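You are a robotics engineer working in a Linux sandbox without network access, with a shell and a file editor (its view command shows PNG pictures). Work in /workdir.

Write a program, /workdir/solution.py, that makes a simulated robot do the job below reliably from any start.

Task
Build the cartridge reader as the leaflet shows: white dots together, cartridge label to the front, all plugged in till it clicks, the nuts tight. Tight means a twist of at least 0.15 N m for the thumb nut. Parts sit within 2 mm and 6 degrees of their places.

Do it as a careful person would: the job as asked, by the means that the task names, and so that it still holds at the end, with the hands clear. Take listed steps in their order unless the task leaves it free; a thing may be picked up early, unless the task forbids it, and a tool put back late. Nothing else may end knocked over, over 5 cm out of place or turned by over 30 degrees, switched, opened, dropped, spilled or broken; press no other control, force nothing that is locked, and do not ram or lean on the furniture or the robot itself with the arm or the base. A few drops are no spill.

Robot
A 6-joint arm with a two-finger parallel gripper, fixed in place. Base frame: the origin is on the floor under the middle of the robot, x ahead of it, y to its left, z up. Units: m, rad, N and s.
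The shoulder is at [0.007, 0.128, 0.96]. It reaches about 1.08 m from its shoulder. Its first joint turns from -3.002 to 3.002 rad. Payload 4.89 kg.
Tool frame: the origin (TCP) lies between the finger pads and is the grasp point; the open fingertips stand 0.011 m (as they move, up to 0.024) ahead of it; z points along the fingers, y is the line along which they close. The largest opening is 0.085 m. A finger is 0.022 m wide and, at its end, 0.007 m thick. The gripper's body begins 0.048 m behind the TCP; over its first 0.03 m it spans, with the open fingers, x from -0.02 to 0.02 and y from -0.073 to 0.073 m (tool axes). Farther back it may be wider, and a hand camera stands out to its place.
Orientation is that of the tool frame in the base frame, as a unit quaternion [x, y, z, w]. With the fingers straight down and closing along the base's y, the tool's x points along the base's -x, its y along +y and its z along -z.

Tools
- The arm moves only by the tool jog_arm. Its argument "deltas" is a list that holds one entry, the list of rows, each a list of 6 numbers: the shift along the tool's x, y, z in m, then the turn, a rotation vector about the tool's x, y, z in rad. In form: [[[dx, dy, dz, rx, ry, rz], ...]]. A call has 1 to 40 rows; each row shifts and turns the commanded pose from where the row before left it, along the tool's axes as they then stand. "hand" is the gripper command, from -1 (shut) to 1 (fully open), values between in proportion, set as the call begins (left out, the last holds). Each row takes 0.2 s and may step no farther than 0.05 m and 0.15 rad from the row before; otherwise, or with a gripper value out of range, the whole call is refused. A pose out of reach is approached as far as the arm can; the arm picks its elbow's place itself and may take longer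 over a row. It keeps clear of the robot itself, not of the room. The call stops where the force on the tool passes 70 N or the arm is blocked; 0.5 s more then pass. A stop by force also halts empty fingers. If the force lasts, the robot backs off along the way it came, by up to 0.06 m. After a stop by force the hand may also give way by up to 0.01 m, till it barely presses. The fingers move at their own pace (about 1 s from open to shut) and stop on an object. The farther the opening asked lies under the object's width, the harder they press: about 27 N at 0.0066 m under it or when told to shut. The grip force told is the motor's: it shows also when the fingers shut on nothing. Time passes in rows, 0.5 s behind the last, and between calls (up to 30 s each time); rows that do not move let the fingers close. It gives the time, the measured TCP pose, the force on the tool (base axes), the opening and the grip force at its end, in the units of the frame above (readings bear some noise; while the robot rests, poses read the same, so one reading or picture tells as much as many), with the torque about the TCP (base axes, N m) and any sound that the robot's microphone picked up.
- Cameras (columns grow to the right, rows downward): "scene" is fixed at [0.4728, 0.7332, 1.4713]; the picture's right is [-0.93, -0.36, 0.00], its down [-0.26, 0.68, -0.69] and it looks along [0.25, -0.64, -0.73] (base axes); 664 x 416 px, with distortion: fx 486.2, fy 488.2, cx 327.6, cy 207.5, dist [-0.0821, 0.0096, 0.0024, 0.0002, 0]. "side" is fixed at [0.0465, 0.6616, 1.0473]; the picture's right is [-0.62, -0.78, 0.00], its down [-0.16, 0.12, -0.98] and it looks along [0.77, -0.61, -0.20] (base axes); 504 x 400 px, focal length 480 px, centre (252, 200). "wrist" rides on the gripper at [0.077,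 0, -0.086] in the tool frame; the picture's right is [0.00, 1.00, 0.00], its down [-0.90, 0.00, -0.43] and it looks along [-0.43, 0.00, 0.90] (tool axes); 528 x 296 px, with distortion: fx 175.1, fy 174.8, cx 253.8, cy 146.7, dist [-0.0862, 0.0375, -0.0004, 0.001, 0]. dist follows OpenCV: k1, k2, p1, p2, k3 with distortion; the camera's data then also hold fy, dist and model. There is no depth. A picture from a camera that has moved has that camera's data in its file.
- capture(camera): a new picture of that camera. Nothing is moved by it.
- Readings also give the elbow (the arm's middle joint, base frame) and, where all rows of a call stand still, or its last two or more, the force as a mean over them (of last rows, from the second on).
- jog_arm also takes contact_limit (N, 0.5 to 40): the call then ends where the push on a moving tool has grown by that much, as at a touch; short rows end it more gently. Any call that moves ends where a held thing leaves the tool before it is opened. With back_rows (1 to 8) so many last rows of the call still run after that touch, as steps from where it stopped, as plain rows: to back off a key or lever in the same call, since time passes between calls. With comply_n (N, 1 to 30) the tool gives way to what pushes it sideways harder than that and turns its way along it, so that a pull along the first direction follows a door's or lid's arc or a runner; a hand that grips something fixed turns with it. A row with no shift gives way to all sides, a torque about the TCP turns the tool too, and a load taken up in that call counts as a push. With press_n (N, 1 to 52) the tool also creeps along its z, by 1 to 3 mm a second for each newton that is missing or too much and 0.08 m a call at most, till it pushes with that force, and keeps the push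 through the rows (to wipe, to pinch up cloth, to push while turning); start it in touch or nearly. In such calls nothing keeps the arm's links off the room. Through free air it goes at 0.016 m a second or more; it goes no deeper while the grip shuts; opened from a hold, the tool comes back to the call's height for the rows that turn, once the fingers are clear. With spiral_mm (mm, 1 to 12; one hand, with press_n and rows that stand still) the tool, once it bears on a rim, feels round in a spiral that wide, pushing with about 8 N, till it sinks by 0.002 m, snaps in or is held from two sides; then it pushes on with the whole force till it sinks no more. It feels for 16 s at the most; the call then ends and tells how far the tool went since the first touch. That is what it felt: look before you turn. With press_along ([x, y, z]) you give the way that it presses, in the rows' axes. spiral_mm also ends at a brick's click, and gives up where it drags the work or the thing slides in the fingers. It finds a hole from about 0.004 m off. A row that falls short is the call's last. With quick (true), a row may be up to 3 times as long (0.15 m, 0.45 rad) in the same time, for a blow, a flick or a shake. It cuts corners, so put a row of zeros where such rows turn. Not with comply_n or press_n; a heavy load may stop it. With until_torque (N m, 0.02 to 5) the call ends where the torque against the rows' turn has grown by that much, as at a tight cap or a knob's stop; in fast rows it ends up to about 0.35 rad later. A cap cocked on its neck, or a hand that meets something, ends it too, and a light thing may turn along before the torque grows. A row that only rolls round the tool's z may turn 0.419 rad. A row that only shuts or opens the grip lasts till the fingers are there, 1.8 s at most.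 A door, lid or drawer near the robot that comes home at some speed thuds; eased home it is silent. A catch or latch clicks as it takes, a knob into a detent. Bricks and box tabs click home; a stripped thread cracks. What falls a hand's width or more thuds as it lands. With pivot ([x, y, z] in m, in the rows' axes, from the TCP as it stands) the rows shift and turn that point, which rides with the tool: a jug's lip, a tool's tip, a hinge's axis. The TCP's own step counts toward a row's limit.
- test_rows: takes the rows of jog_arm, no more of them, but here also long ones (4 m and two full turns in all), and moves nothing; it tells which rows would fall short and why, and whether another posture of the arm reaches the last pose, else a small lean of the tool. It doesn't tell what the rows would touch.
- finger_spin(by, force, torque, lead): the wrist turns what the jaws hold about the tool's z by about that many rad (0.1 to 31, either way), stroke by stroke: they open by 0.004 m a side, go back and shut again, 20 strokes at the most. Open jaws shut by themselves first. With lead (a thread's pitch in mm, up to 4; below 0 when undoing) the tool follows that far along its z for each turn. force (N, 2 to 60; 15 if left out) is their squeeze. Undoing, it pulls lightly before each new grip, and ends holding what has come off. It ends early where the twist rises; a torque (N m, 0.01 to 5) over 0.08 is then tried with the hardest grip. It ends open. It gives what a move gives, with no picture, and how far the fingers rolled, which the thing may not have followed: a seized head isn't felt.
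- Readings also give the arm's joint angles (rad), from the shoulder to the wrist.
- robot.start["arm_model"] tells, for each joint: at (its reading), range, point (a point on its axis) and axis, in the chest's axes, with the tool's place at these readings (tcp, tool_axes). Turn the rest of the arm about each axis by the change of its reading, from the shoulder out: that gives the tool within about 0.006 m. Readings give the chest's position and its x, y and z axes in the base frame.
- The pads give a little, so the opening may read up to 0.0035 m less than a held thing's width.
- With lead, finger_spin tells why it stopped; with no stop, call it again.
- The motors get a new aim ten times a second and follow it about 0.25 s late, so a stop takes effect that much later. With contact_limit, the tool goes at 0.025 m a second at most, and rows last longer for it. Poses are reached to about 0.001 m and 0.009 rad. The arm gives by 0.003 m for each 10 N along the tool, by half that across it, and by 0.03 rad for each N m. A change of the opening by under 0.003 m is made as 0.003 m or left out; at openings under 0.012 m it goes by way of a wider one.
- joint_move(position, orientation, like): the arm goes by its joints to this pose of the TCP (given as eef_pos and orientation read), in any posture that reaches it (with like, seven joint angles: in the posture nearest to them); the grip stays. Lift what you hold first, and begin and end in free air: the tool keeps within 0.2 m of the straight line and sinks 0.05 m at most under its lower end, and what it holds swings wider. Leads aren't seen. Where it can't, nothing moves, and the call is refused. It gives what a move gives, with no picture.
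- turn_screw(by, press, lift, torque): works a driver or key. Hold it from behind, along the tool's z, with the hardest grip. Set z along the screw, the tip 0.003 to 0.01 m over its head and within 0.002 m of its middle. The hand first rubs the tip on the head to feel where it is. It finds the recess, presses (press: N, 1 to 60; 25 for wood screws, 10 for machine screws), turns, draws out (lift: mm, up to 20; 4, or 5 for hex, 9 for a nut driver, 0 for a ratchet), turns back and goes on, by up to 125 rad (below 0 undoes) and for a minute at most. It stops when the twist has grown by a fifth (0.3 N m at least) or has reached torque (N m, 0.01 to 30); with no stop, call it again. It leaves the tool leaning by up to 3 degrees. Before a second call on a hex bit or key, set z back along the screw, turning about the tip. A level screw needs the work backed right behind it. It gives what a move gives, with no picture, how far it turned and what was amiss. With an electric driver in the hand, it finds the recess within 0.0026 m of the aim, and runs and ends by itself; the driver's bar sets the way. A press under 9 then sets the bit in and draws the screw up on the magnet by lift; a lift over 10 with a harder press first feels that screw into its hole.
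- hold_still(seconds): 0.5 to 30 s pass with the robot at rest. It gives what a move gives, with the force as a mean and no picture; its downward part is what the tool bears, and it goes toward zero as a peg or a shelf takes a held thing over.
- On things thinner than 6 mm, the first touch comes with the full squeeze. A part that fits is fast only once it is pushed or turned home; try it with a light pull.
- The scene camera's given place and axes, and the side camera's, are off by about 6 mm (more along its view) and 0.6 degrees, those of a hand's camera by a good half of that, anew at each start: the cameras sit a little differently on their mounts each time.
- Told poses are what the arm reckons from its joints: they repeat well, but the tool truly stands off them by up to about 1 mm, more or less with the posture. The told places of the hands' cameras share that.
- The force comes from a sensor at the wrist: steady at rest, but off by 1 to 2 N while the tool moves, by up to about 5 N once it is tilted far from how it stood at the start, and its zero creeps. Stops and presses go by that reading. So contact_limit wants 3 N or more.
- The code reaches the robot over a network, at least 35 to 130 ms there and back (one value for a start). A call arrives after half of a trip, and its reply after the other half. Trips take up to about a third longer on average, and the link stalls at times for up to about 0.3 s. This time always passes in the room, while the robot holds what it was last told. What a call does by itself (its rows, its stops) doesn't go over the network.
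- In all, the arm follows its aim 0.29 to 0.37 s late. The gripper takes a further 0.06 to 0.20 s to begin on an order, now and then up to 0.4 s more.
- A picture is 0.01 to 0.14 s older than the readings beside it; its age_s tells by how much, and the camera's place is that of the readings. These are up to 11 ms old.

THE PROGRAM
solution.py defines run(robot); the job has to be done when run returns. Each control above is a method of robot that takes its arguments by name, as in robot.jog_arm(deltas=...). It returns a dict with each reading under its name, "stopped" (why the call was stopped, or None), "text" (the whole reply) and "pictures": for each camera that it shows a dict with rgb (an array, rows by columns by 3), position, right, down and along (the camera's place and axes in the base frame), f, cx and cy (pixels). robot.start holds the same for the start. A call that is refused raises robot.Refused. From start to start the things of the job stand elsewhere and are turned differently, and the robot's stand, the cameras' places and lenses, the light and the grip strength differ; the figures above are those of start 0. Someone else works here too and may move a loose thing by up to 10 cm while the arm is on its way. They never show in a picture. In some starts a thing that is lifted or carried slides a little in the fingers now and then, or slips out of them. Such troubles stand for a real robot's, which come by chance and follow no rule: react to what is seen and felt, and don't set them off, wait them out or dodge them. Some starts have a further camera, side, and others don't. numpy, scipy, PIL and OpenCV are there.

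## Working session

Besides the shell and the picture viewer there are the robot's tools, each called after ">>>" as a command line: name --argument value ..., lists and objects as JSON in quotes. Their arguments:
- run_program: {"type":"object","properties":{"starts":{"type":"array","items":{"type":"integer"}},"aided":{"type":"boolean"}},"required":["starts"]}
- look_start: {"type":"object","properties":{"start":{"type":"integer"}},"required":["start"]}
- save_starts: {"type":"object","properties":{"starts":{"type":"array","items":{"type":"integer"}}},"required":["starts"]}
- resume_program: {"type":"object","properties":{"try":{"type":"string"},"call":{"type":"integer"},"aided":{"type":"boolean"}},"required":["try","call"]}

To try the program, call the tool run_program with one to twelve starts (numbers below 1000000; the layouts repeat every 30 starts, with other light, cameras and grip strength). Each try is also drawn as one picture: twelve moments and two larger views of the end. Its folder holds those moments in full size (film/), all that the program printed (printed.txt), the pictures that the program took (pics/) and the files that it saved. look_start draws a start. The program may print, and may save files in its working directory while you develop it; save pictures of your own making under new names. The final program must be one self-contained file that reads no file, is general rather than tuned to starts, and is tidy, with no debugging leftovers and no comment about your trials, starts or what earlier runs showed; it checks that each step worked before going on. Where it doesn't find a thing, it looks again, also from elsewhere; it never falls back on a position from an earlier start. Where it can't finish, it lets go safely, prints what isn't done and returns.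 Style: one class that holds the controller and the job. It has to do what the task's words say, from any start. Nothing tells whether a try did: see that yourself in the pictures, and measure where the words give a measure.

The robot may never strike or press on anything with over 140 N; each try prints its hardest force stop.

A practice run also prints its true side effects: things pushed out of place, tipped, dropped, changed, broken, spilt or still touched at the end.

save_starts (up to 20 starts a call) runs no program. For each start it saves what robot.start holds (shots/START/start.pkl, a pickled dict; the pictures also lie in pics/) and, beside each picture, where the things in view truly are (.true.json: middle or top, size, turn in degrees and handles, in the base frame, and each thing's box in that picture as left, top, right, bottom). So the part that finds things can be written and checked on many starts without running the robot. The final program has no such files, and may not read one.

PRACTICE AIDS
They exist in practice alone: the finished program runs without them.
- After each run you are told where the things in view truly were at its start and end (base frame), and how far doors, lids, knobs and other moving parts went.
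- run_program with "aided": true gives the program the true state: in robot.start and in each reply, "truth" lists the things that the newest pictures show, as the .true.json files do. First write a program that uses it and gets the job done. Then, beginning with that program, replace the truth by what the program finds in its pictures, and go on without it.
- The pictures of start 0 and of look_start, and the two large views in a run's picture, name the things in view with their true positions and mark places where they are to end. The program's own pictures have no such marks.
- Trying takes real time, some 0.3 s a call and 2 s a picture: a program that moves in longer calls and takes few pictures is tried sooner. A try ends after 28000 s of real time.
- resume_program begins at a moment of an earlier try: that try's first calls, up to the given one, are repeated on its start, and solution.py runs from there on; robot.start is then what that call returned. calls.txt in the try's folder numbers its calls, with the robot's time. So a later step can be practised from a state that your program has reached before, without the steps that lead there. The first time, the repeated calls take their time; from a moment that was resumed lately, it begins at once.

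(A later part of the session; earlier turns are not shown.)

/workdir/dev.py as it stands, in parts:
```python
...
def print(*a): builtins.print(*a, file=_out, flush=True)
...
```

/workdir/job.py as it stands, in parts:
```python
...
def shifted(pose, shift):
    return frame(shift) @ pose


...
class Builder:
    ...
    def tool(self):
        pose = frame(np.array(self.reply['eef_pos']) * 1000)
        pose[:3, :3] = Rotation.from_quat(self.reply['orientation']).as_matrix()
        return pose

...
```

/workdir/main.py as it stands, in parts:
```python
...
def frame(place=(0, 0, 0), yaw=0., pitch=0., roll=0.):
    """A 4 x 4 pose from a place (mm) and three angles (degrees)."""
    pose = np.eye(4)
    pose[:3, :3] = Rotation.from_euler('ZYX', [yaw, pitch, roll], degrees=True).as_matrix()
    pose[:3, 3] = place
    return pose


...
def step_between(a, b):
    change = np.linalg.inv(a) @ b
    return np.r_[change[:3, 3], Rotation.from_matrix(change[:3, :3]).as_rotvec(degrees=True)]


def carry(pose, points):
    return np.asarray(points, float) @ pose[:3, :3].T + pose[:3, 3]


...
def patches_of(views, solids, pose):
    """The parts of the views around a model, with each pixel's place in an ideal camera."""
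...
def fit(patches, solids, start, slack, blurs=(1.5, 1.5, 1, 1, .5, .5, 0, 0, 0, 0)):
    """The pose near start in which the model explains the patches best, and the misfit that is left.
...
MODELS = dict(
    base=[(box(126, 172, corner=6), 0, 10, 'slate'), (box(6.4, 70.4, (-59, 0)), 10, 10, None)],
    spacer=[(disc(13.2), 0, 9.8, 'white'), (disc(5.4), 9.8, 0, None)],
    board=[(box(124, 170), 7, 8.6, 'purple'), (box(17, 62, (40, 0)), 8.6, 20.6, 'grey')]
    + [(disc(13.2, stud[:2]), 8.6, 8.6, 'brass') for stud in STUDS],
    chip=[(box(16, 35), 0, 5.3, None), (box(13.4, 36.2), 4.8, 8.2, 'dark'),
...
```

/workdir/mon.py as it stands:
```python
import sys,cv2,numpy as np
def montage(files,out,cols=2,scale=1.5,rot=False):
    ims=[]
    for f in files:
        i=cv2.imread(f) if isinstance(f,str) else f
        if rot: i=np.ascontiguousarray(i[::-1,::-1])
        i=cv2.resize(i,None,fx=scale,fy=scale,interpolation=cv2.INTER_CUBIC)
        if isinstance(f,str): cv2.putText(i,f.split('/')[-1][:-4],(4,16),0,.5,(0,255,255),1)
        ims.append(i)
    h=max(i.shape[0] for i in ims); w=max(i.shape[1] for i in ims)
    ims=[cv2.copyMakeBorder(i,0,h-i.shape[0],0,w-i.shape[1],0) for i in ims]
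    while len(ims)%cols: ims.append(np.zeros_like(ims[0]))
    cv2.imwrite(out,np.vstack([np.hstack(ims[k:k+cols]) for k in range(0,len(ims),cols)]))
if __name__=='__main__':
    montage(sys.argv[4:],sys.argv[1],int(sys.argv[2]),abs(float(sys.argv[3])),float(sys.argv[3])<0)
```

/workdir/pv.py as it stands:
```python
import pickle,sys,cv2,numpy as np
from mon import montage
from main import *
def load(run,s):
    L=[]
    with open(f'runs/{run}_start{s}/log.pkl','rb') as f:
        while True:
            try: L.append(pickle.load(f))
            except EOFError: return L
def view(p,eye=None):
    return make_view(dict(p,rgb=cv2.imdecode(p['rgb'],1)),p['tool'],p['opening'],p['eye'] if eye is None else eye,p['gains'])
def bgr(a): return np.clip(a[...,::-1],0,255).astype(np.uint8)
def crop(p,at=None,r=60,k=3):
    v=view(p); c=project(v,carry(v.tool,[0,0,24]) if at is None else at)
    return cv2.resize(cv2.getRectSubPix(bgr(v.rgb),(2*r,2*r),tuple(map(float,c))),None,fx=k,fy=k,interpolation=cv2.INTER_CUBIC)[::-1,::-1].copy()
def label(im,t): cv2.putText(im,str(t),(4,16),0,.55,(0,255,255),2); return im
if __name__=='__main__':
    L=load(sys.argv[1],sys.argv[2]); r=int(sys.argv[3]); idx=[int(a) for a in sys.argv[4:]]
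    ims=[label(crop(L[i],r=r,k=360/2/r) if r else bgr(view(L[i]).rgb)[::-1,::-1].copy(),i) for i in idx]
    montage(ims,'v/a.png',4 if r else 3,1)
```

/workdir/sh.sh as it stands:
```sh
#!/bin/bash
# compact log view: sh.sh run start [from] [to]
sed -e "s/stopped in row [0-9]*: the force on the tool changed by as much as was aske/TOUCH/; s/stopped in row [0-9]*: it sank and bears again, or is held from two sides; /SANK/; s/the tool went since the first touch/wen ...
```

>>> run_program --starts '[0,3]'

```text
start 0: the program ran to its end; ended at 147 s after 96 calls; force stops 0; side effects: none; picture: runs/022_start0/film.png
truly, at the start (base frame, m): spacer middle [0.648, 0.058, 0.749], turned 158.0 degrees; spacer middle [0.75, 0.329, 0.749], turned -7.0 degrees; spacer middle [0.64, 0.336, 0.749], turned -124.0 degrees; spacer middle [0.629, 0.142, 0.749], turned -65.0 degrees; reader board middle [0.875, 0.376, 0.771], turned 93.0 degrees; clear cover middle [0.85, -0.079, 0.761], turned -90.0 degrees; memory chip middle [0.745, 0.274, 0.748], turned -118.0 degrees; memory chip middle [0.63, 0.282, 0.748], turned 67.0 degrees; controller module middle [0.623, 0.393, 0.748], turned 81.0 degrees; display module middle [0.742, 0.37, 0.75], turned -172.0 degrees; thumb nut middle [0.745, -0.011, 0.75], turned -73.0 degrees; thumb nut middle [0.735, -0.059, 0.75], turned -90.0 degrees; thumb nut middle [0.675, -0.004, 0.75], turned -90.0 degrees; thumb nut middle [0.675, -0.059, 0.75], turned -90.0 degrees; menu knob middle [0.763, -0.192, 0.75], turned -162.0 degrees; game cartridge middle [0.735, -0.126, 0.773], turned -90.0 degrees
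truly, at the end (base frame, m): spacer middle [0.648, 0.058, 0.749], turned 158.0 degrees; spacer middle [0.75, 0.329, 0.749], turned -7.0 degrees; spacer middle [0.64, 0.336, 0.749], turned -124.0 degrees; spacer middle [0.629, 0.142, 0.749], turned -65.0 degrees; reader board middle [0.875, 0.376, 0.771], turned 93.0 degrees; clear cover middle [0.85, -0.079, 0.761], turned -90.0 degrees; memory chip middle [0.745, 0.274, 0.748], turned -118.0 degrees; memory chip middle [0.63, 0.282, 0.748], turned 67.0 degrees; controller module middle [0.623, 0.393, 0.748], turned 81.0 degrees; display module middle [0.742, 0.37, 0.75], turned -172.0 degrees; thumb nut middle [0.745, -0.011, 0.75], turned -73.0 degrees; thumb nut middle [0.735, -0.059, 0.75], turned -90.0 degrees; thumb nut middle [0.675, -0.004, 0.75], turned -90.0 degrees; thumb nut middle [0.675, -0.059, 0.75], turned -90.0 degrees; menu knob middle [0.763, -0.192, 0.75], turned -162.0 degrees; game cartridge middle [0.735, -0.126, 0.773], turned -90.0 degrees

start 3: the program ran to its end; ended at 153 s after 96 calls; force stops 0; side effects: none; picture: runs/022_start3/film.png
truly, at the start (base frame, m): spacer middle [0.52, 0.039, 0.749], turned -3.0 degrees; spacer middle [0.495, 0.15, 0.749], turned 140.0 degrees; spacer middle [0.584, -0.022, 0.749], turned -87.0 degrees; spacer middle [0.468, 0.216, 0.747], turned -170.0 degrees; reader board middle [0.714, 0.356, 0.771], turned 11.0 degrees; clear cover middle [0.7, -0.129, 0.761], turned -90.0 degrees; memory chip middle [0.608, 0.199, 0.748], turned -163.0 degrees; memory chip middle [0.467, -0.005, 0.747], turned 12.0 degrees; controller module middle [0.585, 0.311, 0.751], turned -90.0 degrees; display module middle [0.489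, 0.342, 0.75], turned 102.0 degrees; thumb nut middle [0.585, -0.054, 0.75], turned -90.0 degrees; thumb nut middle [0.569, -0.116, 0.75], turned -47.0 degrees; thumb nut middle [0.525, -0.054, 0.75], turned -90.0 degrees; thumb nut middle [0.525, -0.109, 0.75], turned -90.0 degrees; menu knob middle [0.495, -0.168, 0.751], turned -164.0 degrees; game cartridge middle [0.585, -0.176, 0.773], turned -90.0 degrees
truly, at the end (base frame, m): spacer middle [0.52, 0.039, 0.749], turned -3.0 degrees; spacer middle [0.495, 0.15, 0.749], turned 140.0 degrees; spacer middle [0.584, -0.022, 0.749], turned -87.0 degrees; spacer middle [0.468, 0.216, 0.747], turned -170.0 degrees; reader board middle [0.714, 0.356, 0.771], turned 11.0 degrees; clear cover middle [0.7, -0.129, 0.761], turned -90.0 degrees; memory chip middle [0.608, 0.199, 0.748], turned -163.0 degrees; memory chip middle [0.467, -0.005, 0.747], turned 12.0 degrees; controller module middle [0.585, 0.311, 0.751], turned -90.0 degrees; display module middle [0.489, 0.342, 0.75], turned 102.0 degrees; thumb nut middle [0.585, -0.054, 0.75], turned -90.0 degrees; thumb nut middle [0.569, -0.116, 0.75], turned -47.0 degrees; thumb nut middle [0.525, -0.054, 0.75], turned -90.0 degrees; thumb nut middle [0.525, -0.109, 0.75], turned -90.0 degrees; menu knob middle [0.495, -0.168, 0.751], turned -164.0 degrees; game cartridge middle [0.585, -0.176, 0.773], turned -90.0 degrees
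```

```bash
cd /workdir; cat runs/022_start0/out.txt runs/022_start3/out.txt
```

```text
0 [ 0.4 -0.2 -0.4] [ 0.2  0.  -0.3] [ 0.4 -0.1 -0.3] [ 0.2 -0.2  0. ] [ 0.09 -0.08 -0.17] [-0.271, 0.595, 0.0, 1.452, 2.047, 1.573, 1.169]
1 [-0.2 -0.3 -0.1] [-0.1 -0.4  0. ] [-0.4  0.5  0. ] [-0.4  0.6 -0.3] [ 0.07 -0.09  0.14] [0.047, 0.428, 0.0, 1.724, 2.154, 1.571, -1.248]
2 [-0.4 -0.3 -0.1] [-0.4 -0.1  0. ] [0.7 0.5 0. ] [ 0.5  0.2 -0.2] [-0.01  0.11  0.06] [-0.007, 0.607, 0.0, 1.431, 2.037, 1.571, -0.143]
0 [-0.  -0.3  0.7] [-0.1 -0.4  0.6] [-0.2 -0.2  0.6] [-0.3 -0.3  0.2] [-0.    0.16  0.01] [0.038, 0.735, 0.0, 1.21, 1.944, 1.569, 1.599]
1 [ 0.3 -0.2 -0.4] [ 0.2  0.  -0.3] [ 0.2  0.1 -0.3] [-0.2 -0.3  0.4] [-0.13 -0.3  -0.03] [-0.384, 0.7, 0.0, 1.272, 1.972, 1.566, -1.107]
2 [-0.6  0.1 -0.1] [0.3 0.2 0.1] [-0.8 -0.3  0.1] [-0.6 -0.  -0.3] [-0.11 -0.12  0.12] [0.075, 0.489, 0.0, 1.63, 2.119, 1.569, -0.052]
0 [ 0.2 -0.8 -0.4] [ 0.2 -0.6 -0.4] [ 0.1 -0.3  0.4] [ 0.1 -0.4  0.4] [-0.09  0.24  0.15] [-0.202, 0.475, 0.0, 1.648, 2.124, 1.567, 1.281]
1 [-0.2 -0.2 -0.6] [-0.1 -0.3 -0.5] [-0.1  0.   0.3] [-0.3  0.1  0.2] [ 0.03 -0.11  0.01] [-0.047, 0.436, 0.0, 1.71, 2.147, 1.571, -0.511]
2 [0.1 0.1 0.3] [0.1 0.3 0.3] [0.1 0.2 0.3] [0.1 0.4 0.1] [-0.24 -0.08 -0.1 ] [-0.208, 0.585, 0.0, 1.47, 2.049, 1.571, -1.772]
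0 [-0.5  0.3 -0.3] [-0.4  0.1 -0.1] [-0.4  0.1  0.5] [-0.2 -0.   0.1] [ 0.17 -0.2  -0.21] [-0.03, 0.728, 0.0, 1.223, 1.957, 1.573, -0.506]
1 [-0.2 -0.1 -0.5] [-0.3 -0.   0.2] [-0.4 -0.1  0. ] [-0.3 -0.   0.2] [-0.13  0.22 -0.08] [-0.202, 0.606, 0.0, 1.433, 2.039, 1.567, 0.942]
2 [-0.2  0.  -0.4] [-0.2 -0.2 -0.3] [ 0.1 -0.1 -0.3] [ 0.1 -0.3  0.4] [-0.03 -0.11 -0.08] [-0.124, 0.621, 0.0, 1.408, 2.03, 1.571, 0.473]
0 [-0.1  0.4  0.3] [-0.1  0.3  0.3] [-0.   0.1  0.3] [-0.2  0.2  0.3] [-0.18 -0.14  0.06] [0.086, 0.597, 0.0, 1.449, 2.042, 1.567, -1.278]
1 [-0.2 -0.5 -0.2] [-0.2 -0.3 -0.3] [0.4 0.4 0.5] [0.5 0.  0.4] [-0.11  0.03 -0.02] [-0.106, 0.503, 0.0, 1.604, 2.107, 1.569, 0.454]
2 [ 0.1 -0.  -0.3] [0.1 0.2 0. ] [ 0.2  0.2 -0.4] [-0.6 -0.5 -0.3] [-0.23  0.04  0.19] [-0.237, 0.574, 0.0, 1.487, 2.061, 1.567, 0.106]
0 [-0.1 -0.3 -0.2] [-0.1 -0.2  0. ] [-0.2 -0.  -0.4] [0.  0.1 0.7] [0.07 0.25 0.03] [-0.278, 0.686, 0.0, 1.293, 1.977, 1.574, -0.667]
1 [-0.   0.6  0.2] [0.1 0.4 0.1] [-0.4 -1.1  0. ] [-0.4 -0.7 -0.1] [ 0.16  0.2  -0.02] [0.059, 0.452, 0.0, 1.684, 2.136, 1.574, -0.843]
2 [-0.4 -0.1 -0.4] [-0.4 -0.1 -0.3] [ 0.6  0.1 -0.7] [0.7 0.3 0.4] [-0.07 -0.09 -0.01] [0.084, 0.513, 0.0, 1.587, 2.101, 1.573, 1.471]
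0 [ 0.2 -0.  -0.7] [ 0.2  0.2 -0.5] [0.  0.3 0.2] [0.4 0.4 0. ] [-0.35 -0.09  0.01] [-0.365, 0.506, 0.0, 1.6, 2.107, 1.566, -0.206]
1 [-0.  0.  0.] [-0.1  0.   0. ] [ 0.  -0.1 -0.1] [-0.1  0.  -0.1] [-0.1   0.24 -0.29] [-0.284, 0.651, 0.0, 1.356, 2.009, 1.566, 1.119]
2 [-0.1 -0.2 -0.2] [ 0.1 -0.2 -0.2] [ 0.2  0.4 -0.1] [-0.   0.3 -0.1] [-0.09  0.07  0.08] [-0.328, 0.522, 0.0, 1.574, 2.096, 1.569, 0.96]
0 [0.1 0.2 0. ] [0.1 0.1 0. ] [ 0.   0.1 -0.3] [ 0.4 -0.3 -0.6] [-0.03  0.11  0.11] [-0.258, 0.574, 0.0, 1.487, 2.061, 1.573, -0.798]
1 [-0.2  0.2 -0.1] [-0.3 -0.  -0.1] [ 0.7  0.5 -0.2] [ 0.5  0.2 -0.1] [-0.25 -0.06 -0.15] [0.124, 0.517, 0.0, 1.583, 2.103, 1.569, 0.546]
2 [-0.  -0.5  0.4] [-0.1 -0.3  0.4] [-0.3  0.6  0.5] [-0.3  0.8  0.1] [-0.02 -0.16  0.28] [-0.075, 0.426, 0.0, 1.724, 2.15, 1.569, -1.412]
0 [ 0.3 -0.4  0.2] [ 0.2 -0.5  0.4] [ 0.5 -0.3 -0.1] [ 0.3 -0.3  0.2] [0.16 0.01 0.08] [-0.272, 0.595, 0.0, 1.45, 2.044, 1.573, 1.171]
1 [0.1 0.5 0.2] [0.1 0.4 0.3] [ 0.1 -0.6  0.1] [ 0.  -0.4  0.3] [ 0.12 -0.34 -0.11] [0.045, 0.426, 0.0, 1.724, 2.155, 1.567, -1.253]
2 [-0.2  0.  -0.4] [-0.2  0.1 -0.3] [-0.3  0.2 -0.5] [-0.2 -0.1 -0.2] [-0.02  0.23  0.06] [-0.007, 0.606, 0.0, 1.433, 2.035, 1.571, -0.145]
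0 [0.2 0.4 0.5] [0.2 0.3 0.6] [0.3 0.  0.2] [ 0.2  0.4 -0.1] [ 0.16  0.   -0.16] [0.04, 0.738, 0.0, 1.206, 1.943, 1.571, 1.6]
1 [-0.2  0.2  0. ] [-0.2  0.2  0. ] [ 0.5 -0.7  0.1] [ 0.4 -0.7  0.2] [-0.21 -0.08  0.12] [-0.384, 0.703, 0.0, 1.265, 1.967, 1.567, -1.103]
2 [ 0.   0.3 -0.1] [ 0.2 -0.1 -0.1] [-0.  -0.4 -0.2] [ 0.2 -0.3  0.3] [-0.1  -0.24 -0.1 ] [0.075, 0.489, 0.0, 1.628, 2.119, 1.569, -0.058]
0 [-0.1  0.  -0.4] [-0.1  0.  -0.4] [-0.1 -0.3  0. ] [ 0.1 -0.1  0.1] [-0.09  0.24 -0.17] [-0.202, 0.476, 0.0, 1.648, 2.124, 1.567, 1.276]
1 [-0.2  0.  -0.2] [-0.2  0.  -0.1] [-0.2  0.  -0.3] [ 0.   0.1 -0.1] [-0.06 -0.25  0.14] [-0.047, 0.436, 0.0, 1.71, 2.149, 1.569, -0.508]
2 [-0.2 -0.3 -0.5] [-0.2 -0.1 -0.4] [ 0.1 -0.1 -0.2] [ 0.3 -0.1  0.3] [-0.08  0.08  0.15] [-0.208, 0.583, 0.0, 1.471, 2.053, 1.573, -1.768]
0 [-0.5  0.9 -0.4] [-0.5  0.6 -0.3] [ 0.1 -0.2  0. ] [-0.2 -0.   0.1] [-0.05  0.22  0.01] [-0.03, 0.733, 0.0, 1.213, 1.941, 1.571, -0.503]
1 [ 0.2  0.2 -0.3] [ 0.2  0.4 -0.4] [-0.1 -0.8 -0.1] [-0.  -0.7  0. ] [-0.03  0.16 -0.08] [-0.204, 0.607, 0.0, 1.431, 2.037, 1.567, 0.941]
2 [-0.1  0.2 -0.5] [-0.1  0.  -0.2] [-0.1  0.4  0. ] [-0.2  0.1  0.3] [ 0.04 -0.25  0.03] [-0.122, 0.621, 0.0, 1.407, 2.03, 1.574, 0.475]
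0 [-0.2 -0.3  0.6] [-0.1 -0.5  0.5] [-0.1 -0.3  0.4] [-0.1  0.   0.2] [0.09 0.07 0.06] [0.087, 0.595, 0.0, 1.452, 2.049, 1.573, -1.276]
1 [ 0.1 -0.3 -0.5] [ 0.1 -0.1 -0.6] [-0.  -0.1  0.4] [ 0.2 -0.2  0.1] [-0.25 -0.05 -0.16] [-0.106, 0.501, 0.0, 1.606, 2.108, 1.569, 0.45]
2 [-0.1 -0.6  0. ] [-0.2 -0.3  0.1] [0.9 0.1 0. ] [-0.2  0.1  0.2] [-0.23  0.04  0.08] [-0.237, 0.576, 0.0, 1.485, 2.059, 1.567, 0.105]
0 [-0.   0.3  0.2] [0.1 0.4 0.3] [0.2 0.3 0. ] [0.1 0.4 0.5] [-0.04  0.22 -0.09] [-0.278, 0.688, 0.0, 1.29, 1.974, 1.573, -0.668]
1 [-0.1  0.7 -0.2] [-0.   0.3 -0.3] [ 0.1  0.  -0.1] [ 0.1  0.1 -0.2] [ 0.15 -0.05  0.24] [0.059, 0.454, 0.0, 1.684, 2.14, 1.573, -0.84]
2 [0.2 0.1 0. ] [0.2 0.2 0.1] [-0.5 -0.7  0.2] [-0.9 -0.4 -0.2] [ 0.16  0.01 -0.01] [0.084, 0.513, 0.0, 1.588, 2.098, 1.571, 1.47]
0 [ 0.2 -0.4 -0.3] [ 0.2 -0.1 -0.2] [ 0. -0.  0.] [ 0.1 -0.1  0.1] [-0.12 -0.11  0.01] [-0.363, 0.504, 0.0, 1.602, 2.108, 1.567, -0.209]
1 [-0.   0.  -0.3] [-0.1  0.1 -0.2] [-0.2  0.2 -0.1] [-0.  0.  0.] [ 0.01 -0.16 -0.04] [-0.283, 0.653, 0.0, 1.354, 2.009, 1.574, 1.126]
2 [ 0.2 -0.1 -0.2] [ 0.4  0.  -0.2] [ 0.  -0.2  0.3] [-0.1 -0.2 -0.2] [ 0.02 -0.16  0.08] [-0.328, 0.522, 0.0, 1.574, 2.098, 1.574, 0.96]
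0 [ 0.5 -0.4 -0.3] [ 0.4 -0.5 -0.2] [0.1 0.5 0. ] [-0.1  0.1 -0.2] [ 0.03 -0.11  0.22] [-0.258, 0.572, 0.0, 1.492, 2.066, 1.569, -0.794]
1 [-0.2  0.1  0.1] [-0.3 -0.   0.2] [ 0.7  0.2 -0.3] [0.8 0.3 0.1] [-0.14 -0.09 -0.15] [0.126, 0.517, 0.0, 1.583, 2.101, 1.569, 0.546]
2 [ 0.4 -0.2  0.3] [ 0.4 -0.   0.3] [-0.7 -0.2  0.2] [-0.3 -0.2  0.3] [0.   0.   0.12] [-0.075, 0.426, 0.0, 1.726, 2.15, 1.571, -1.415]
```

```bash
cd /workdir
for s in 0 1 2 3 5 6 7 8 9 14; do echo "#### $s"; ./sh.sh 021 $s | awk '/== step 8/{f=1} /== step 10/{f=0} f' | grep -E "touch|pressed|P: |slide|sits|Another|gripped" | cut -c1-210 | head -24; done
```

```text
#### 0
#### 1
610 p149 gripped display [664.5 254.8 749.4] yaw 102.4 tilt 0.0 | err [ 0.5 0.8 -0.6] yaw -1 true tilt 0 True 26.9 [ 0. -0. 0. 0. 0. 180.]
617 p151 slide display [ 0. 1. 0. -0. 0. -0.] [ 0. 1.1 0. -0. 0. 0. ]
620 p151 touch display [-0.6 -0.3 -5.2 0. 0.2 0.2]
 622 #435 {P: 24} [705.5 26.3 795.3] [-3.8, 0.6, 21.4] w26.9 ['heard: snap']
622 p151 pressed display [-1.1 -0.2 1.5 -0.2 0. 0. ]
636 p155 sits display [706. 27.5 773. ] yaw 0.1 tilt 0.0 | err [-0. 1.5 -1. ] yaw 0 true tilt 0 [ 0.3 0.4 -1. 0.2]
658 p160 gripped controller [568.9 250. 749. ] yaw -127.0 tilt 7.2 | err [-0.1 -0. -1. ] yaw 0 true tilt 9 True 18.5 [-0. 0. 0. -0. 0. -0.]
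692 p166 gripped controller [617.1 263.2 750.1] yaw -127.0 tilt 0.0 | err [ 0.1 0.2 -0.9] yaw 0 true tilt 0 True 18.5 [ 0. -0. 0. -0. 0. 0.]
700 p168 slide controller [-0. 0.9 -0. -0. 0. -0. ] [-0. 0.7 -0. -0. -0. 0. ]
703 p168 touch controller [-0.1 0.1 -5.6 0.2 0.2 0. ]
 705 #494 {P: 24} [743.5 26.4 796.4] [-5.6, -2.1, 21.9] w18.5 ['heard: snap']
705 p168 pressed controller [0.3 0.2 1.2 0.2 0.4 0. ]
720 p172 sits controller [744.2 27.4 773.6] yaw -0.1 tilt 0.0 | err [ 0.2 1.4 -0.4] yaw -0 true tilt 1 [ 0.4 0.4 -0.7 0.1]
#### 2
520 p125 gripped display [515.7 329.4 747.3] yaw 44.5 tilt 13.6 | err [ 0.7 -0.6 -0.7] yaw 1 true tilt 10 True 27.4 [ -0. -0. -0. 0. -0. 180.]
554 p131 gripped display [573.9 320.5 749.4] yaw 44.6 tilt 0.0 | err [-0.1 -0.5 -0.6] yaw -0 true tilt 0 True 26.6 [ 0. 0. 0. 0. -0. 180.]
561 p133 slide display [ 0. 0.3 -0. -0. 0. 0. ] [ 0. 0.1 0. -0. 0. 0. ]
564 p133 touch display [-0. -0.6 -5.5 -0.1 -0.2 0.1]
 566 #385 {P: 24} [650.4 23.4 795.5] [-4.9, 1.9, 21.6] w26.6 ['heard: snap']
566 p133 pressed display [-0.3 -0.4 0.7 -0.2 -0.3 -0. ]
581 p137 sits display [651.1 23.4 772.6] yaw -1.3 tilt 0.0 | err [ 0.1 -0.6 -1.4] yaw -0 true tilt 0 [ 0.2 -0.1 -0.7 0. ]
604 p142 gripped controller [636.3 260.5 749.8] yaw 0.7 tilt 12.7 | err [ 1.3 -0.5 -1.2] yaw 1 true tilt 0 True 0.0 [ 0. -0. -0. 0. 0. 0.]
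Another try at the controller: the grip missed it.
680 p169 gripped controller [626.8 177.7 750.2] yaw 0.6 tilt 14.5 | err [ 0.8 -0.3 -0.8] yaw 1 true tilt 0 True 4.0 [ 0. -0. -1. 0. 0. -0.]
Another try at the controller: the grip missed it.
Another try at the controller: it isn't where it was.
792 p209 gripped controller [639.1 177.5 749.8] yaw 4.0 tilt 15.0 | err [ 1.1 -0.5 -1.2] yaw 1 true tilt 0 True 0.4 [ 0. -0. -1. -0. -0. -0.]
Another try at the controller: the grip missed it.
859 p234 gripped controller [645.8 178. 749.7] yaw 4.9 tilt 14.0 | err [ 1.8 -0. -1.3] yaw 1 true tilt 0 True 2.2 [ -0. -0. -1. 0. 0. 180.]
Another try at the controller: the grip missed it.
Another try at the controller: it isn't where it was.
Another try at the controller: it isn't where it was.
998 p283 gripped controller [651.4 179. 749.7] yaw 5.9 tilt 12.8 | err [ 1.4 -0. -1.3] yaw 1 true tilt 0 True 0.7 [ -0. -0. -1. 0. -0. 180.]
Another try at the controller: the grip missed it.
#### 3
579 p141 gripped display [490.4 341.3 749.2] yaw -167.6 tilt 0.0 | err [ 1.4 -0.7 -0.8] yaw 0 true tilt 0 True 26.8 [ 0. 0. 0. 0. 0. 180.]
589 p143 slide display [-0. -0.5 0. -0. 0. -0. ] [ 0. -1.2 0. 0. 0. -0. ]
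591 p143 touch display [ 0.3 -0.8 -5.9 -0.2 -0. -0.3]
 593 #417 {P: 24} [605.8 76.3 796.7] [-1.9, 1.3, 7.7] w26.8 []
593 p143 pressed display [ 1.3 -0.6 -1.1 -0.1 -0.2 -0.3]
597 p144 slide display [-0. -0.7 -0. 0. 0. -0. ] [ 0. -1.4 -0. 0. 0. 0. ]
600 p144 touch display [ 0.7 -0.9 -1.4 -0.1 0.2 -0.1]
 608 #424 {P: 24, sp: 3} [604. 75.4 795.5] [0.8, 0.3, 0.9] w26.8 ['went: [-0.0015, -0.0002, -0.0005]', 'SANK']
608 p144 pressed display [ 0.4 -2.4 0.1 -1.9 0.5 -0.1]
611 p145 slide display [-0. -0.5 -0. -0. 0. -0. ] [-0. -1.2 -0. 0. 0. -0. ]
614 p145 touch display [ 0.3 -0.4 -5.5 0.4 0.2 0.1]
 622 #431 {P: 24, sp: 3} [604.4 75.7 795.2] [0.5, -0.4, -0.3] w26.8 ['went: [-0.0014, 0.0002, -0.002]', 'SANK']
622 p145 pressed display [ 0.7 -2. 0.4 -0.6 0.5 -0. ]
Another try at the display: it wouldn't go into its place.
#### 5
504 p113 gripped display [621.8 335.6 748.5] yaw 85.6 tilt 13.8 | err [ 0.8 -0.4 -1.5] yaw -0 true tilt 14 True 27.3 [ 0. 0. 0. 0. 0. 180.]
540 p119 gripped display [657.5 293.1 749.4] yaw 85.8 tilt 0.0 | err [ 0.5 -0.9 -0.6] yaw -0 true tilt 0 True 26.8 [ 0. 0. 0. 0. 0. 180.]
547 p121 slide display [ 0. 0.3 -0. -0. 0. -0. ] [ 0. 0.5 -0. -0. 0. -0. ]
550 p121 touch display [ 0.1 -0.2 -4.7 -0.1 -0.1 -0. ]
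 552 #369 {P: 24} [755.5 76.1 794.8] [-5.4, -0.4, 22.7] w26.8 ['heard: snap']
552 p121 pressed display [ 0.2 -0.1 1.3 -0.2 -0.1 -0. ]
568 p125 sits display [756. 75.5 772.9] yaw 0.3 tilt 0.0 | err [-0. -0.5 -1.1] yaw 0 true tilt 0 [ 0.3 0. -0.8 0.3]
588 p130 gripped controller [752.4 349.2 749.9] yaw -151.2 tilt 0.0 | err [ 0.4 -1.8 -1.1] yaw -0 true tilt 0 True 18.5 [-0. -0. 0. 0. 0. 0.]
597 p132 slide controller [-0. -1.2 -0. -0. 0. -0. ] [-0. -1.1 -0. 0. 0. 0. ]
600 p132 touch controller [ 0.4 0.2 -5.3 0.2 0.2 0.1]
 602 #404 {P: 24} [793.6 76. 797.4] [-6.4, 3.2, 20.5] w18.5 []
602 p132 pressed controller [-0.5 0. -0.5 0.2 0.3 0.1]
606 p133 slide controller [-0. 0.5 0. -0. 0. -0. ] [0. 0.6 0. 0. 0. 0. ]
609 p133 touch controller [-0.1 0. -4. 0. -0.2 0.1]
 620 #411 {P: 24, sp: 3} [792. 75.2 797.8] [0.3, 0.9, 1.8] w18.5 ['went: [-0.0015, -0.0002, -0.0016]', 'SANK']
620 p133 pressed controller [ 0.3 1.6 -0.9 1.5 0.1 0.4]
624 p134 slide controller [-0. -0.2 0. -0. 0. -0. ] [ 0. -0. 0. -0. -0. 0.]
627 p134 touch controller [-0.1 0.2 -0.9 0.1 0.2 -0.1]
 634 #418 {P: 24, sp: 3} [792.5 74.6 797.7] [1.1, 0.2, 1.0] w18.5 ['went: [-0.0011, -0.0009, 0.0]', 'SANK']
634 p134 pressed controller [ 0.9 1.1 -0.8 0.9 0.2 0.1]
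Another try at the controller: it wouldn't go into its place.
680 p143 gripped controller [752.4 350.1 749.7] yaw -151.5 tilt 0.0 | err [ 0.4 -0.9 -1.3] yaw -1 true tilt 0 True 18.5 [-0. 0. 0. 0. 0. 0.]
689 p145 slide controller [-0. -0.8 0. 0. -0. 0. ] [-0. -0.6 0. 0. 0. 0. ]
692 p145 touch controller [ 0.1 0.2 -4.9 0. 0. 0.2]
#### 6
465 p107 gripped display [576.9 310.7 746.7] yaw 162.9 tilt 8.1 | err [-1.1 -1.3 -1.3] yaw -0 true tilt 10 True 26.7 [ 0. -0. 0. 0. -0. 180.]
500 p113 gripped display [621.8 296.7 748.9] yaw 162.9 tilt 0.0 | err [-0.2 -1.3 -1.1] yaw -0 true tilt 0 True 26.7 [ 0. 0. 0. 0. -0. 180.]
509 p115 slide display [ 0. -1.2 -0. 0. -0. -0. ] [-0. -1.2 0. 0. 0. -0. ]
512 p115 touch display [-0.2 0. -5.8 0. 0. 0. ]
 514 #349 {P: 24} [704.8 75.7 798.2] [-6.6, 3.1, 19.6] w26.7 []
514 p115 pressed display [ 0.7 0.2 -2.1 0. -0.2 -0.1]
518 p116 slide display [ 0. -1.2 -0. 0. -0. -0. ] [-0. -1.2 0. 0. 0. -0. ]
520 p116 touch display [-0.2 0.5 -2.2 0. -0.2 0. ]
 536 #356 {P: 24, sp: 3} [704.9 77.1 796.9] [-0.6, -0.4, 2.3] w26.7 ['went: [-0.0001, 0.0024, -0.0015]', 'SANK']
536 p116 pressed display [ 2.1 0.3 -0.8 0.3 -1. -0.2]
540 p117 slide display [ 0. -1.1 -0. -0. -0. -0. ] [ 0. -1.1 0. -0. 0. -0. ]
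542 p117 touch display [ 0. 0.3 -1.5 -0. 0.2 -0.2]
 551 #363 {P: 24, sp: 3} [703.1 76.2 796.6] [-1.7, -0.7, 2.7] w26.7 ['went: [-0.0016, 0.0012, -0.0007]', 'SANK']
551 p117 pressed display [ 1.2 -1.5 -0.5 -1.4 0.1 -0.1]
Another try at the display: it wouldn't go into its place.
596 p126 gripped display [622.7 298.2 748.9] yaw 163.2 tilt 0.0 | err [-0.3 -1.8 -1.1] yaw 0 true tilt 0 True 26.7 [ 0. 0. 0. 0. -0. 180.]
605 p128 slide display [ 0. -1.2 0. 0. -0. -0. ] [ 0. -1.4 0. 0. -0. 0. ]
608 p128 touch display [-0.5 0.3 -5.8 -0.2 -0. 0.3]
 609 #404 {P: 24} [704.9 74.8 800.9] [-5.3, -0.3, 23.2] w26.7 []
609 p128 pressed display [-0.4 1. -4.7 -0.1 -0.1 0.3]
613 p129 slide display [ 0. -1.1 0. 0. 0. -0. ] [ 0. -1.4 0. 0. 0. 0. ]
616 p129 touch display [ 0.4 0.5 -5.8 -0.1 0.1 0.3]
 622 #411 {P: 24, sp: 3} [703.8 76.8 795.2] [-0.9, -0.7, 3.7] w26.7 ['went: [-0.0004, 0.0012, -0.0055]', 'heard: snap', 'SANK']
622 p129 pressed display [ 1.6 -0.1 1. -0.1 0.6 0.1]
#### 7
580 p141 gripped display [521.8 359.9 748.9] yaw 81.6 tilt 12.9 | err [ 0.8 -0.1 -1.1] yaw 1 true tilt 13 True 27.2 [ 0. -0. 0. 0. 0. 180.]
614 p147 gripped display [576.2 357.9 749.8] yaw 82.4 tilt 0.0 | err [ 0.2 -0.1 -0.2] yaw 0 true tilt 0 True 26.8 [ -0. 0. 0. 0. -0. 180.]
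621 p149 slide display [-0. -0.1 0. -0. 0. -0. ] [-0. -0. 0. -0. 0. 0.]
623 p149 touch display [-0. -0.1 -6.5 0. -0.2 -0.1]
 625 #440 {P: 24} [655.2 125. 795.5] [-8.5, 1.6, 20.6] w26.8 ['heard: snap']
625 p149 pressed display [ 0.2 -0. 1.4 0. -0.2 -0.1]
639 p153 sits display [655.8 125.4 773.3] yaw 1.2 tilt 0.0 | err [ 0.8 -0.6 -0.7] yaw 1 true tilt 0 [ 0.4 0. -0.8 0.7]
662 p158 gripped controller [636.2 360.8 750.1] yaw 0.9 tilt 7.5 | err [ 1.2 -0.2 -0.9] yaw 1 true tilt 0 True 18.4 [ 0. 0. 0. -0. 0. 0.]
698 p164 gripped controller [593.7 360.3 750.2] yaw 2.0 tilt 7.8 | err [ 1.7 -0.7 -0.8] yaw 1 true tilt 0 True 18.4 [ 0. 0. 0. 0. -0. 0.]
733 p170 gripped controller [634.9 360. 750.3] yaw 2.8 tilt 8.6 | err [ 0.9 -0. -0.7] yaw 1 true tilt 0 True 18.4 [ 0. 0. 0. 0. -0. 0.]
769 p176 gripped controller [593.3 360.1 750.3] yaw 3.8 tilt 10.1 | err [ 1.3 0.1 -0.7] yaw 1 true tilt 0 True 18.4 [ 0. 0. 0. -0. -0. -0.]
804 p182 gripped controller [635.6 359.3 750.3] yaw 4.7 tilt 9.7 | err [ 1.6 0.3 -0.7] yaw 1 true tilt 0 True 18.4 [-0. 0. 0. 0. -0. -0.]
839 p188 gripped controller [593.8 350.4 750.1] yaw 6.0 tilt 10.4 | err [ 1.8 -0.6 -0.9] yaw 1 true tilt 0 True 18.4 [-0. -0. -0. -0. -0. -0.]
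Another try at the controller: it wouldn't lie flat.
878 p198 gripped controller [635.7 349.8 750.3] yaw 6.9 tilt 11.1 | err [ 1.7 -0.2 -0.7] yaw 1 true tilt 0 True 18.4 [-0. -0. -0. -0. -0. -0.]
914 p204 gripped controller [593.1 342.7 750. ] yaw 8.4 tilt 11.1 | err [ 1.1 -0.3 -1. ] yaw 1 true tilt 0 True 0.0 [-0. -0. -1. -0. -0. -0.]
Another try at the controller: the grip missed it.
947 p213 gripped controller [604.7 345.6 750.1] yaw 2.1 tilt 11.1 | err [ 1.7 -0.4 -0.9] yaw 1 true tilt 0 True 0.0 [-0. -0. -0. 0. -0. -0.]
Another try at the controller: the grip missed it.
979 p222 gripped controller [609.1 346.1 750.2] yaw 3.5 tilt 10.5 | err [ 1.1 0.1 -0.8] yaw 2 true tilt 0 True 0.0 [-0. -0. -0. -0. 0. 0.]
Another try at the controller: the grip missed it.
1012 p231 gripped controller [617.4 347.9 750.3] yaw 5.7 tilt 11.3 | err [ 1.4 -0.1 -0.7] yaw 1 true tilt 0 True 2.4 [-0. -0. -0. -0. -0. 0.]
Another try at the controller: the grip missed it.
1044 p240 gripped controller [621.6 348.7 750.1] yaw 6.3 tilt 11.0 | err [ 1.6 -0.3 -0.9] yaw 0 true tilt 0 True 1.6 [-0. -0. -0. 0. 0. -0.]
#### 8
479 p125 gripped display [703.4 495.5 749.4] yaw -23.1 tilt 0.0 | err [-0.6 -0.5 -0.6] yaw -0 true tilt 0 True 26.9 [ 0. -0. 0. -0. 0. -0.]
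485 p127 slide display [ 0. 0. 0. 0. -0. -0.] [ 0. -0. 0. 0. -0. -0.]
487 p127 touch display [ 0.2 -0.6 -6.3 -0.1 -0.1 0.2]
 490 #362 {P: 24} [705.2 175.1 795. ] [-2.6, 0.4, 21.6] w26.9 ['heard: snap']
490 p127 pressed display [-0. -0.9 0.7 0.2 -0.1 0. ]
503 p131 sits display [704.8 175.4 772.8] yaw 0.3 tilt 0.0 | err [-1.2 -0.6 -1.2] yaw 0 true tilt 0 [ 0.3 0.1 -0.6 0.2]
526 p136 gripped controller [566. 420.1 749. ] yaw -71.2 tilt 10.1 | err [-1. 0.1 -0. ] yaw -0 true tilt 8 True 18.2 [ 0. -0. 0. -0. -0. 0.]
Another try at the controller: it slipped out of the fingers.
566 p146 gripped controller [605.9 382.5 749.7] yaw -60.4 tilt 9.4 | err [-1.1 0.5 -1.3] yaw -0 true tilt 0 True 18.2 [ 0. -0. 0. -0. -0. 0.]
601 p152 gripped controller [629.6 344.3 749.6] yaw -61.0 tilt 9.9 | err [-0.4 0.3 -1.4] yaw -1 true tilt 0 True 18.2 [ 0. 0. 0. 0. -0. 0.]
635 p158 gripped controller [647.8 303.7 749.9] yaw -61.2 tilt 9.6 | err [-1.2 0.7 -1.1] yaw -0 true tilt 0 False 0.0 [ -0. 2. -12. -0. 0. -0.]
Another try at the controller: the grip missed it.
668 p167 gripped controller [648. 303.6 749.6] yaw -61.3 tilt 9.0 | err [-1. 0.6 -1.4] yaw -0 true tilt 0 False 0.0 [ 4. 2. -11. -0. 0. -0.]
Another try at the controller: the grip missed it.
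701 p176 gripped controller [647.8 303.7 749.8] yaw -61.2 tilt 9.1 | err [-1.2 0.7 -1.2] yaw -0 true tilt 0 False 0.0 [ -4. 2. -11. -0. -0. -0.]
Another try at the controller: the grip missed it.
734 p185 gripped controller [647.9 303.7 749.8] yaw -61.4 tilt 9.3 | err [-1.1 0.7 -1.2] yaw -0 true tilt 0 False 0.0 [ 8. 2. -11. 0. 0. -0.]
Another try at the controller: the grip missed it.
767 p194 gripped controller [647.8 303.6 749.7] yaw -61.4 tilt 8.8 | err [-1.2 0.6 -1.3] yaw -0 true tilt 0 False 0.0 [ -8. 2. -11. -0. -0. 0.]
Another try at the controller: the grip missed it.
799 p203 gripped controller [647.8 303.8 749.6] yaw -61.6 tilt 9.9 | err [-1.2 0.8 -1.4] yaw -1 true tilt 0 False 0.0 [ -0. 2. -12. 0. -0. -0.]
Another try at the controller: the grip missed it.
832 p212 gripped controller [648. 303.7 749.6] yaw -61.3 tilt 9.8 | err [-1. 0.7 -1.4] yaw -0 true tilt 0 False 0.0 [ 4. 2. -12. -0. 0. -0.]
Another try at the controller: the grip missed it.
#### 9
615 p152 gripped display [666.4 404.5 747.2] yaw 122.0 tilt 0.0 | err [-0.6 0.5 -0.8] yaw -0 true tilt 10 True 24.1 [ 0. 0. 0. 0. 0. 180.]
624 p154 slide display [ 0. 0.2 0. 0. 0. -0. ] [-0. 1.2 0. 0. 0. -0. ]
626 p154 touch display [-0.3 -0.4 -8.4 0.1 0.1 0.2]
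 628 #435 {P: 24} [806. 76.4 804.3] [-1.8, 2.7, 18.3] w23.8 []
628 p154 pressed display [ 0.3 0.4 -6.9 -0.6 -0.2 -0. ]
632 p155 slide display [-0. 0. 0. 0. 0. -0.] [-0. 1. 0. 0. -0. -0.]
634 p155 touch display [ 0.3 -0.1 -4.8 0.1 -0.1 -0. ]
 642 #442 {P: 24, sp: 3} [803.5 76.2 800.2] [0.4, -0.5, 2.7] w23.8 ['went: [-0.0019, -0.0001, -0.0018]', 'SANK']
642 p155 pressed display [ 0.1 -2.1 -2.8 -3.3 0.1 0.1]
645 p156 slide display [ 0. 0.2 0. 0. 0. -0. ] [-0. 1.2 0. -0. 0. -0. ]
648 p156 touch display [-0. -0. -3.7 -0.2 -0. -0. ]
 655 #449 {P: 24, sp: 3} [804.1 75.8 800.4] [0.2, 0.0, 2.1] w23.8 ['went: [-0.0017, -0.0005, -0.0009]', 'SANK']
655 p156 pressed display [-0.3 -1.5 -3. -2.5 0.7 -0. ]
Another try at the display: it wouldn't go into its place.
#### 14
507 p118 gripped display [603.6 351.9 747. ] yaw -88.7 tilt 10.1 | err [ 0.6 0.9 -1. ] yaw 0 true tilt 10 True 27.2 [ 0. 0. 0. -0. -0. -0.]
543 p124 gripped display [621.6 304.8 749.2] yaw -88.7 tilt 0.0 | err [ 0.6 0.8 -0.8] yaw 0 true tilt 0 True 26.8 [0. 0. 0. 0. 0. 0.]
550 p126 slide display [ 0. -0.4 0. -0. -0. -0. ] [ 0. -0.1 0. 0. -0. -0. ]
553 p126 touch display [ 0.1 0.2 -5.5 -0. 0. -0.2]
 555 #373 {P: 24} [705.5 26.5 795.1] [-5.2, 0.1, 22.6] w26.8 ['heard: snap']
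555 p126 pressed display [ 0.4 0.2 0.8 -0. -0.2 -0. ]
570 p130 sits display [706.2 27.2 772.9] yaw 0.3 tilt 0.0 | err [ 0.2 1.2 -1.1] yaw 0 true tilt 0 [ 0.2 -0. -0.5 0.2]
591 p135 gripped controller [571.1 285.8 747.6] yaw 14.9 tilt 15.4 | err [ 0.1 1.8 -0.4] yaw 1 true tilt 15 True 18.4 [ 0. 0. 0. -0. 0. 0.]
623 p141 gripped controller [617.1 259.6 749.8] yaw 16.1 tilt 13.8 | err [ 1.1 1.6 -1.2] yaw 1 true tilt 0 True 0.0 [ -0. -0. -1. 0. 0. 180.]
Another try at the controller: the grip missed it.
659 p150 gripped controller [623.9 261.8 749.8] yaw 16.8 tilt 11.2 | err [ 0.9 1.8 -1.2] yaw 1 true tilt 0 True 18.4 [ -0. 0. 0. 0. 0. 180.]
696 p156 gripped controller [664.3 274.9 749.9] yaw 17.5 tilt 11.4 | err [ 1.3 1.9 -1.1] yaw 0 true tilt 0 True 1.2 [ 0. 0. 0. 0. 0. 180.]
Another try at the controller: the grip missed it.
731 p165 gripped controller [669.1 276.5 749.8] yaw 18.7 tilt 11.6 | err [ 1.1 1.5 -1.2] yaw 1 true tilt 0 True 0.0 [ -0. -0. -0. 0. 0. 180.]
Another try at the controller: the grip missed it.
767 p174 gripped controller [673.3 278. 750.2] yaw 20.0 tilt 12.6 | err [ 1.3 2. -0.8] yaw 1 true tilt 0 True 0.0 [ -0. -0. -0. 0. -0. 180.]
Another try at the controller: the grip missed it.
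803 p183 gripped controller [679.7 280.8 750. ] yaw 21.5 tilt 11.3 | err [ 0.7 1.8 -1. ] yaw 1 true tilt 0 True 18.4 [ -0. -0. 0. 0. -0. 180.]
840 p189 gripped controller [637.7 271.9 750. ] yaw 22.5 tilt 13.7 | err [ 0.7 1.9 -1. ] yaw 1 true tilt 0 True 0.0 [ -0. -0. -1. 0. -0. 180.]
Another try at the controller: the grip missed it.
874 p198 gripped controller [643.1 274.4 749.8] yaw 23.5 tilt 11.7 | err [ 1.1 1.4 -1.2] yaw 1 true tilt 0 True 18.4 [ 0. -0. -0. 0. 0. 180.]
952 p222 gripped controller [609.2 242.6 750. ] yaw 24.3 tilt 12.9 | err [ 1.2 1.6 -1. ] yaw 1 true tilt 0 True 3.6 [ -0. -0. -0. 0. -0. 180.]
Another try at the controller: the grip missed it.
1037 p249 gripped controller [620.7 247.9 749.9] yaw 23.0 tilt 13.5 | err [ 0.7 1.9 -1.1] yaw 1 true tilt 0 True 0.8 [ -0. -0. -1. 0. -0. 180.]
```

```bash
cd /workdir && export OPENBLAS_NUM_THREADS=1; cat >> pv.py <<'E'
E
python - <<'E'
import re
s=open('/workdir/pv.py').read()
s=s.replace('''            except EOFError: return L
''','''            except EOFError: break
    if int(run)<=21:
        d=np.mean([np.array(p['position'])*1000-carry(p['tool'],[76.8,0,-86]) for p in L],0)
        for p in L: p['position']=np.array(p['position'])-d/1000
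        for p in L:
            if p['base'] is not None: p['base']=shifted(p['base'],-d)
    return L
''')
open('/workdir/pv.py','w').write(s)
E
cat > t15.py <<'E'
from pv import *
np.set_printoptions(suppress=True,linewidth=200,precision=1)
for s in (0,1,2,3,5,6,7,8,9,14,17,23):
  L=load('021',s); print('start',s); line=''; prev=-9
  for i,p in enumerate(L):
    if not p['held'] or p['held'][0] in('board',): continue
    kind,hp=p['held']; v=view(p); pose=v.tool@hp; solids=MODELS[kind]
    f=fit(patches_of([v],solids,pose),solids,pose,(0,2,0,0,0,0)).pose
    d=step_between(pose,f)[1]
    T=[t for t in p['truth'] if kind in t['name']]
    e=''
    if T:
        from importlib import import_module
        H=dict(spacer=5, board=26.6, chip=4, display=6, controller=6.3, cover=17, nut=6, knob=7.5, cartridge=29)
        m=carry(pose,[-40*(kind=='cover'),0,H[kind]]); t=min(T,key=lambda t:np.linalg.norm(np.array(t['centre'])*1000-m))
        e='(%.0f)'%t['tilt'] if t['tilt']>1 else ''
    first=not L[i-1]['held']
    line+=(' | %s%d'%(kind[:3],i) if first else '')+' %.1f%s'%(d,e)
  print(line)
E
python t15.py
```

```text
start 0
 | spa25 1.3 1.4 | spa36 1.1 0.9 | spa47 0.7 0.3 | spa58 1.2 0.5
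start 1
 | spa25 -1.2(2) -1.0(2) | spa36 0.1 | spa54 -0.9(32) | spa60 -0.3 -1.1 | spa71 -1.5(21) | spa95 -0.1 -0.1 | spa106 -0.0 -0.2 | chi128 -0.2 0.2(2) | chi139 0.0 -0.3 | dis150 0.4 0.4 | con161 0.2(9) | con167 0.1 0.2 | cov178 -0.7(2) -0.9(2) | nut189 0.1(2) -0.3(2) | nut200 -0.3 -0.0 | nut211 -1.0 -1.0 | nut222 0.1 0.0 | kno233 0.1 -0.1 | car244 -0.1 -0.0
start 2
 | spa25 -0.6 -0.9 | spa36 0.0 -0.2 | spa47 -0.4 -1.0 | spa58 -0.9(30) | spa82 -1.4(2) -1.1(2) | chi104 1.3(2) 0.0 | chi115 -0.3(2) 0.4(2) | dis126 0.6(10) | dis132 0.4 0.4
start 3
 | spa38 0.0 -0.4 | spa49 -1.7(2) -1.4 | spa60 -0.6(2) -0.5(2) | spa71 -0.8(22) | spa77 -1.4 -1.3 | chi99 -0.1 -0.5 | chi110 0.5(10) | chi130 0.8 1.0 0.7 | dis142 -1.3 -1.0 -1.1(2) -0.9(2)
start 5
 | spa25 -1.0(2) -1.3(2) | spa36 -0.4 | spa42 -0.0 -0.7 | spa53 0.2 -0.5 | spa64 -0.3 | spa70 -0.6 -0.6 | chi92 0.9 0.7 | chi103 0.2 -0.4 | dis114 1.2(12) | dis120 0.8 0.8 | con131 0.0 -0.7 1.0(7) 1.1(9) | con144 -0.2 -0.3 | cov155 -0.3 -0.5 | nut166 -0.5 -0.7 | nut177 -0.5 -0.4 | nut188 -0.2 -0.4 | nut199 -0.9 -0.9 | kno210 -0.6 -0.4 | car221 1.4 1.5
start 6
 | spa25 1.7(3) | spa31 -0.7 -0.6 | spa42 -0.0 -0.1 | spa53 -0.0 -0.8 | spa64 0.2 0.2 | chi86 1.0(2) 0.5(2) | chi97 -0.8 -0.6 | dis108 -1.2(10) | dis114 -0.7 -0.6 -0.5(8) -0.4(9) | dis127 -0.9 -0.7 -0.8(2)
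start 7
 | spa25 -1.8 -1.8 | spa36 -0.8 | spa42 -0.5 -0.4 | spa53 -1.3 | spa75 -0.3(90) | spa81 0.4 0.7 | spa98 -2.1 -1.9 | chi120 -0.4 -0.5 | chi131 0.5 0.6 | dis142 0.3(14) | dis148 0.8 0.2 | con159 -0.0 | con165 0.5 | con171 0.8 | con177 0.1 | con183 0.2 | con189 0.9 | con199 0.3 | con250 0.2 | con256 0.4
start 8
 | spa25 1.9 2.1 | spa36 1.8 1.1 | spa47 0.7 1.2 | spa58 1.0 0.9 | chi80 -0.0 -0.1 | chi91 0.4(3) | chi115 0.3 -1.8 | dis126 0.7 0.6 | con137 0.7(9) | con147 1.2 | con153 1.3
start 9
 | spa25 -1.2(3) -1.7(3) | spa36 -0.1 -0.0 | spa47 -0.4 -0.3 | spa58 -0.4 | spa103 -0.7(2) -0.6(2) | chi125 -1.4 -0.6 | chi136 -0.7(17) | chi142 -1.6(2) -0.5(2) | dis153 1.2(13) 1.2(13) 1.1(13) 1.2(12)
start 14
 | spa25 -1.4 -1.4 | spa36 -0.3 -0.1 | spa64 -0.9 -1.7 | spa75 1.2(2) 0.8(2) | chi97 -0.2 0.0 | chi108 0.4 0.2 | dis119 -1.4(10) | dis125 -0.5 0.1 | con136 0.0(15) | con151 -0.5 | con184 -0.5 | con199 -0.5 | con259 -0.1
start 17
 | spa25 -0.9 -1.4 | spa36 -1.2 -0.9 | spa47 -1.3 -1.0 | spa58 -0.6(3) -0.4(2)
start 23
 | spa25 -0.1 -0.7 | spa36 -0.8 -0.4 | spa47 -0.5 -0.2 | spa58 -0.6(90) | spa64 0.6 0.9
```

```bash
cd /workdir && export OPENBLAS_NUM_THREADS=1; cat > t16.py <<'E'
from pv import *
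import glob
np.set_printoptions(suppress=True,linewidth=200,precision=2)
R=[]
for f in glob.glob('shots/*/start.pkl'):
    d=pickle.load(open(f,'rb')); p=d['pictures']['wrist']
    T=frame(np.array(d['eef_pos'])*1000); T[:3,:3]=Rotation.from_quat(d['orientation']).as_matrix()
    R.append([*carry(np.linalg.inv(T),np.array(p['position'])*1000),*(T[:3,:3].T@p['along']*100),p['f'],p['cx'],p['cy']])
R=np.array(R); print(len(R),R.mean(0),R.std(0))
ims=[]
for s,idx in ((8,(115,116)),(2,(104,105)),(9,(142,143)),(5,(131,132))):
    L=load('021',s)
    for i in idx:
        v=view(L[i]); M=frame((76.8,0,-86)); 
        ims.append(label(cv2.resize(bgr(v.rgb)[150:230,214:294],None,fx=5,fy=5,interpolation=cv2.INTER_CUBIC)[::-1,::-1].copy(),'%d/%d'%(s,i)))
montage(ims,'v/a.png',4,1)
E
python t16.py
```

```text
30 [ 76.66  -0.11 -85.91 -43.01   0.01  90.28 175.1  253.8  146.7 ] [0.64 0.54 0.16 0.09 0.1  0.05 0.   0.   0.  ]
```

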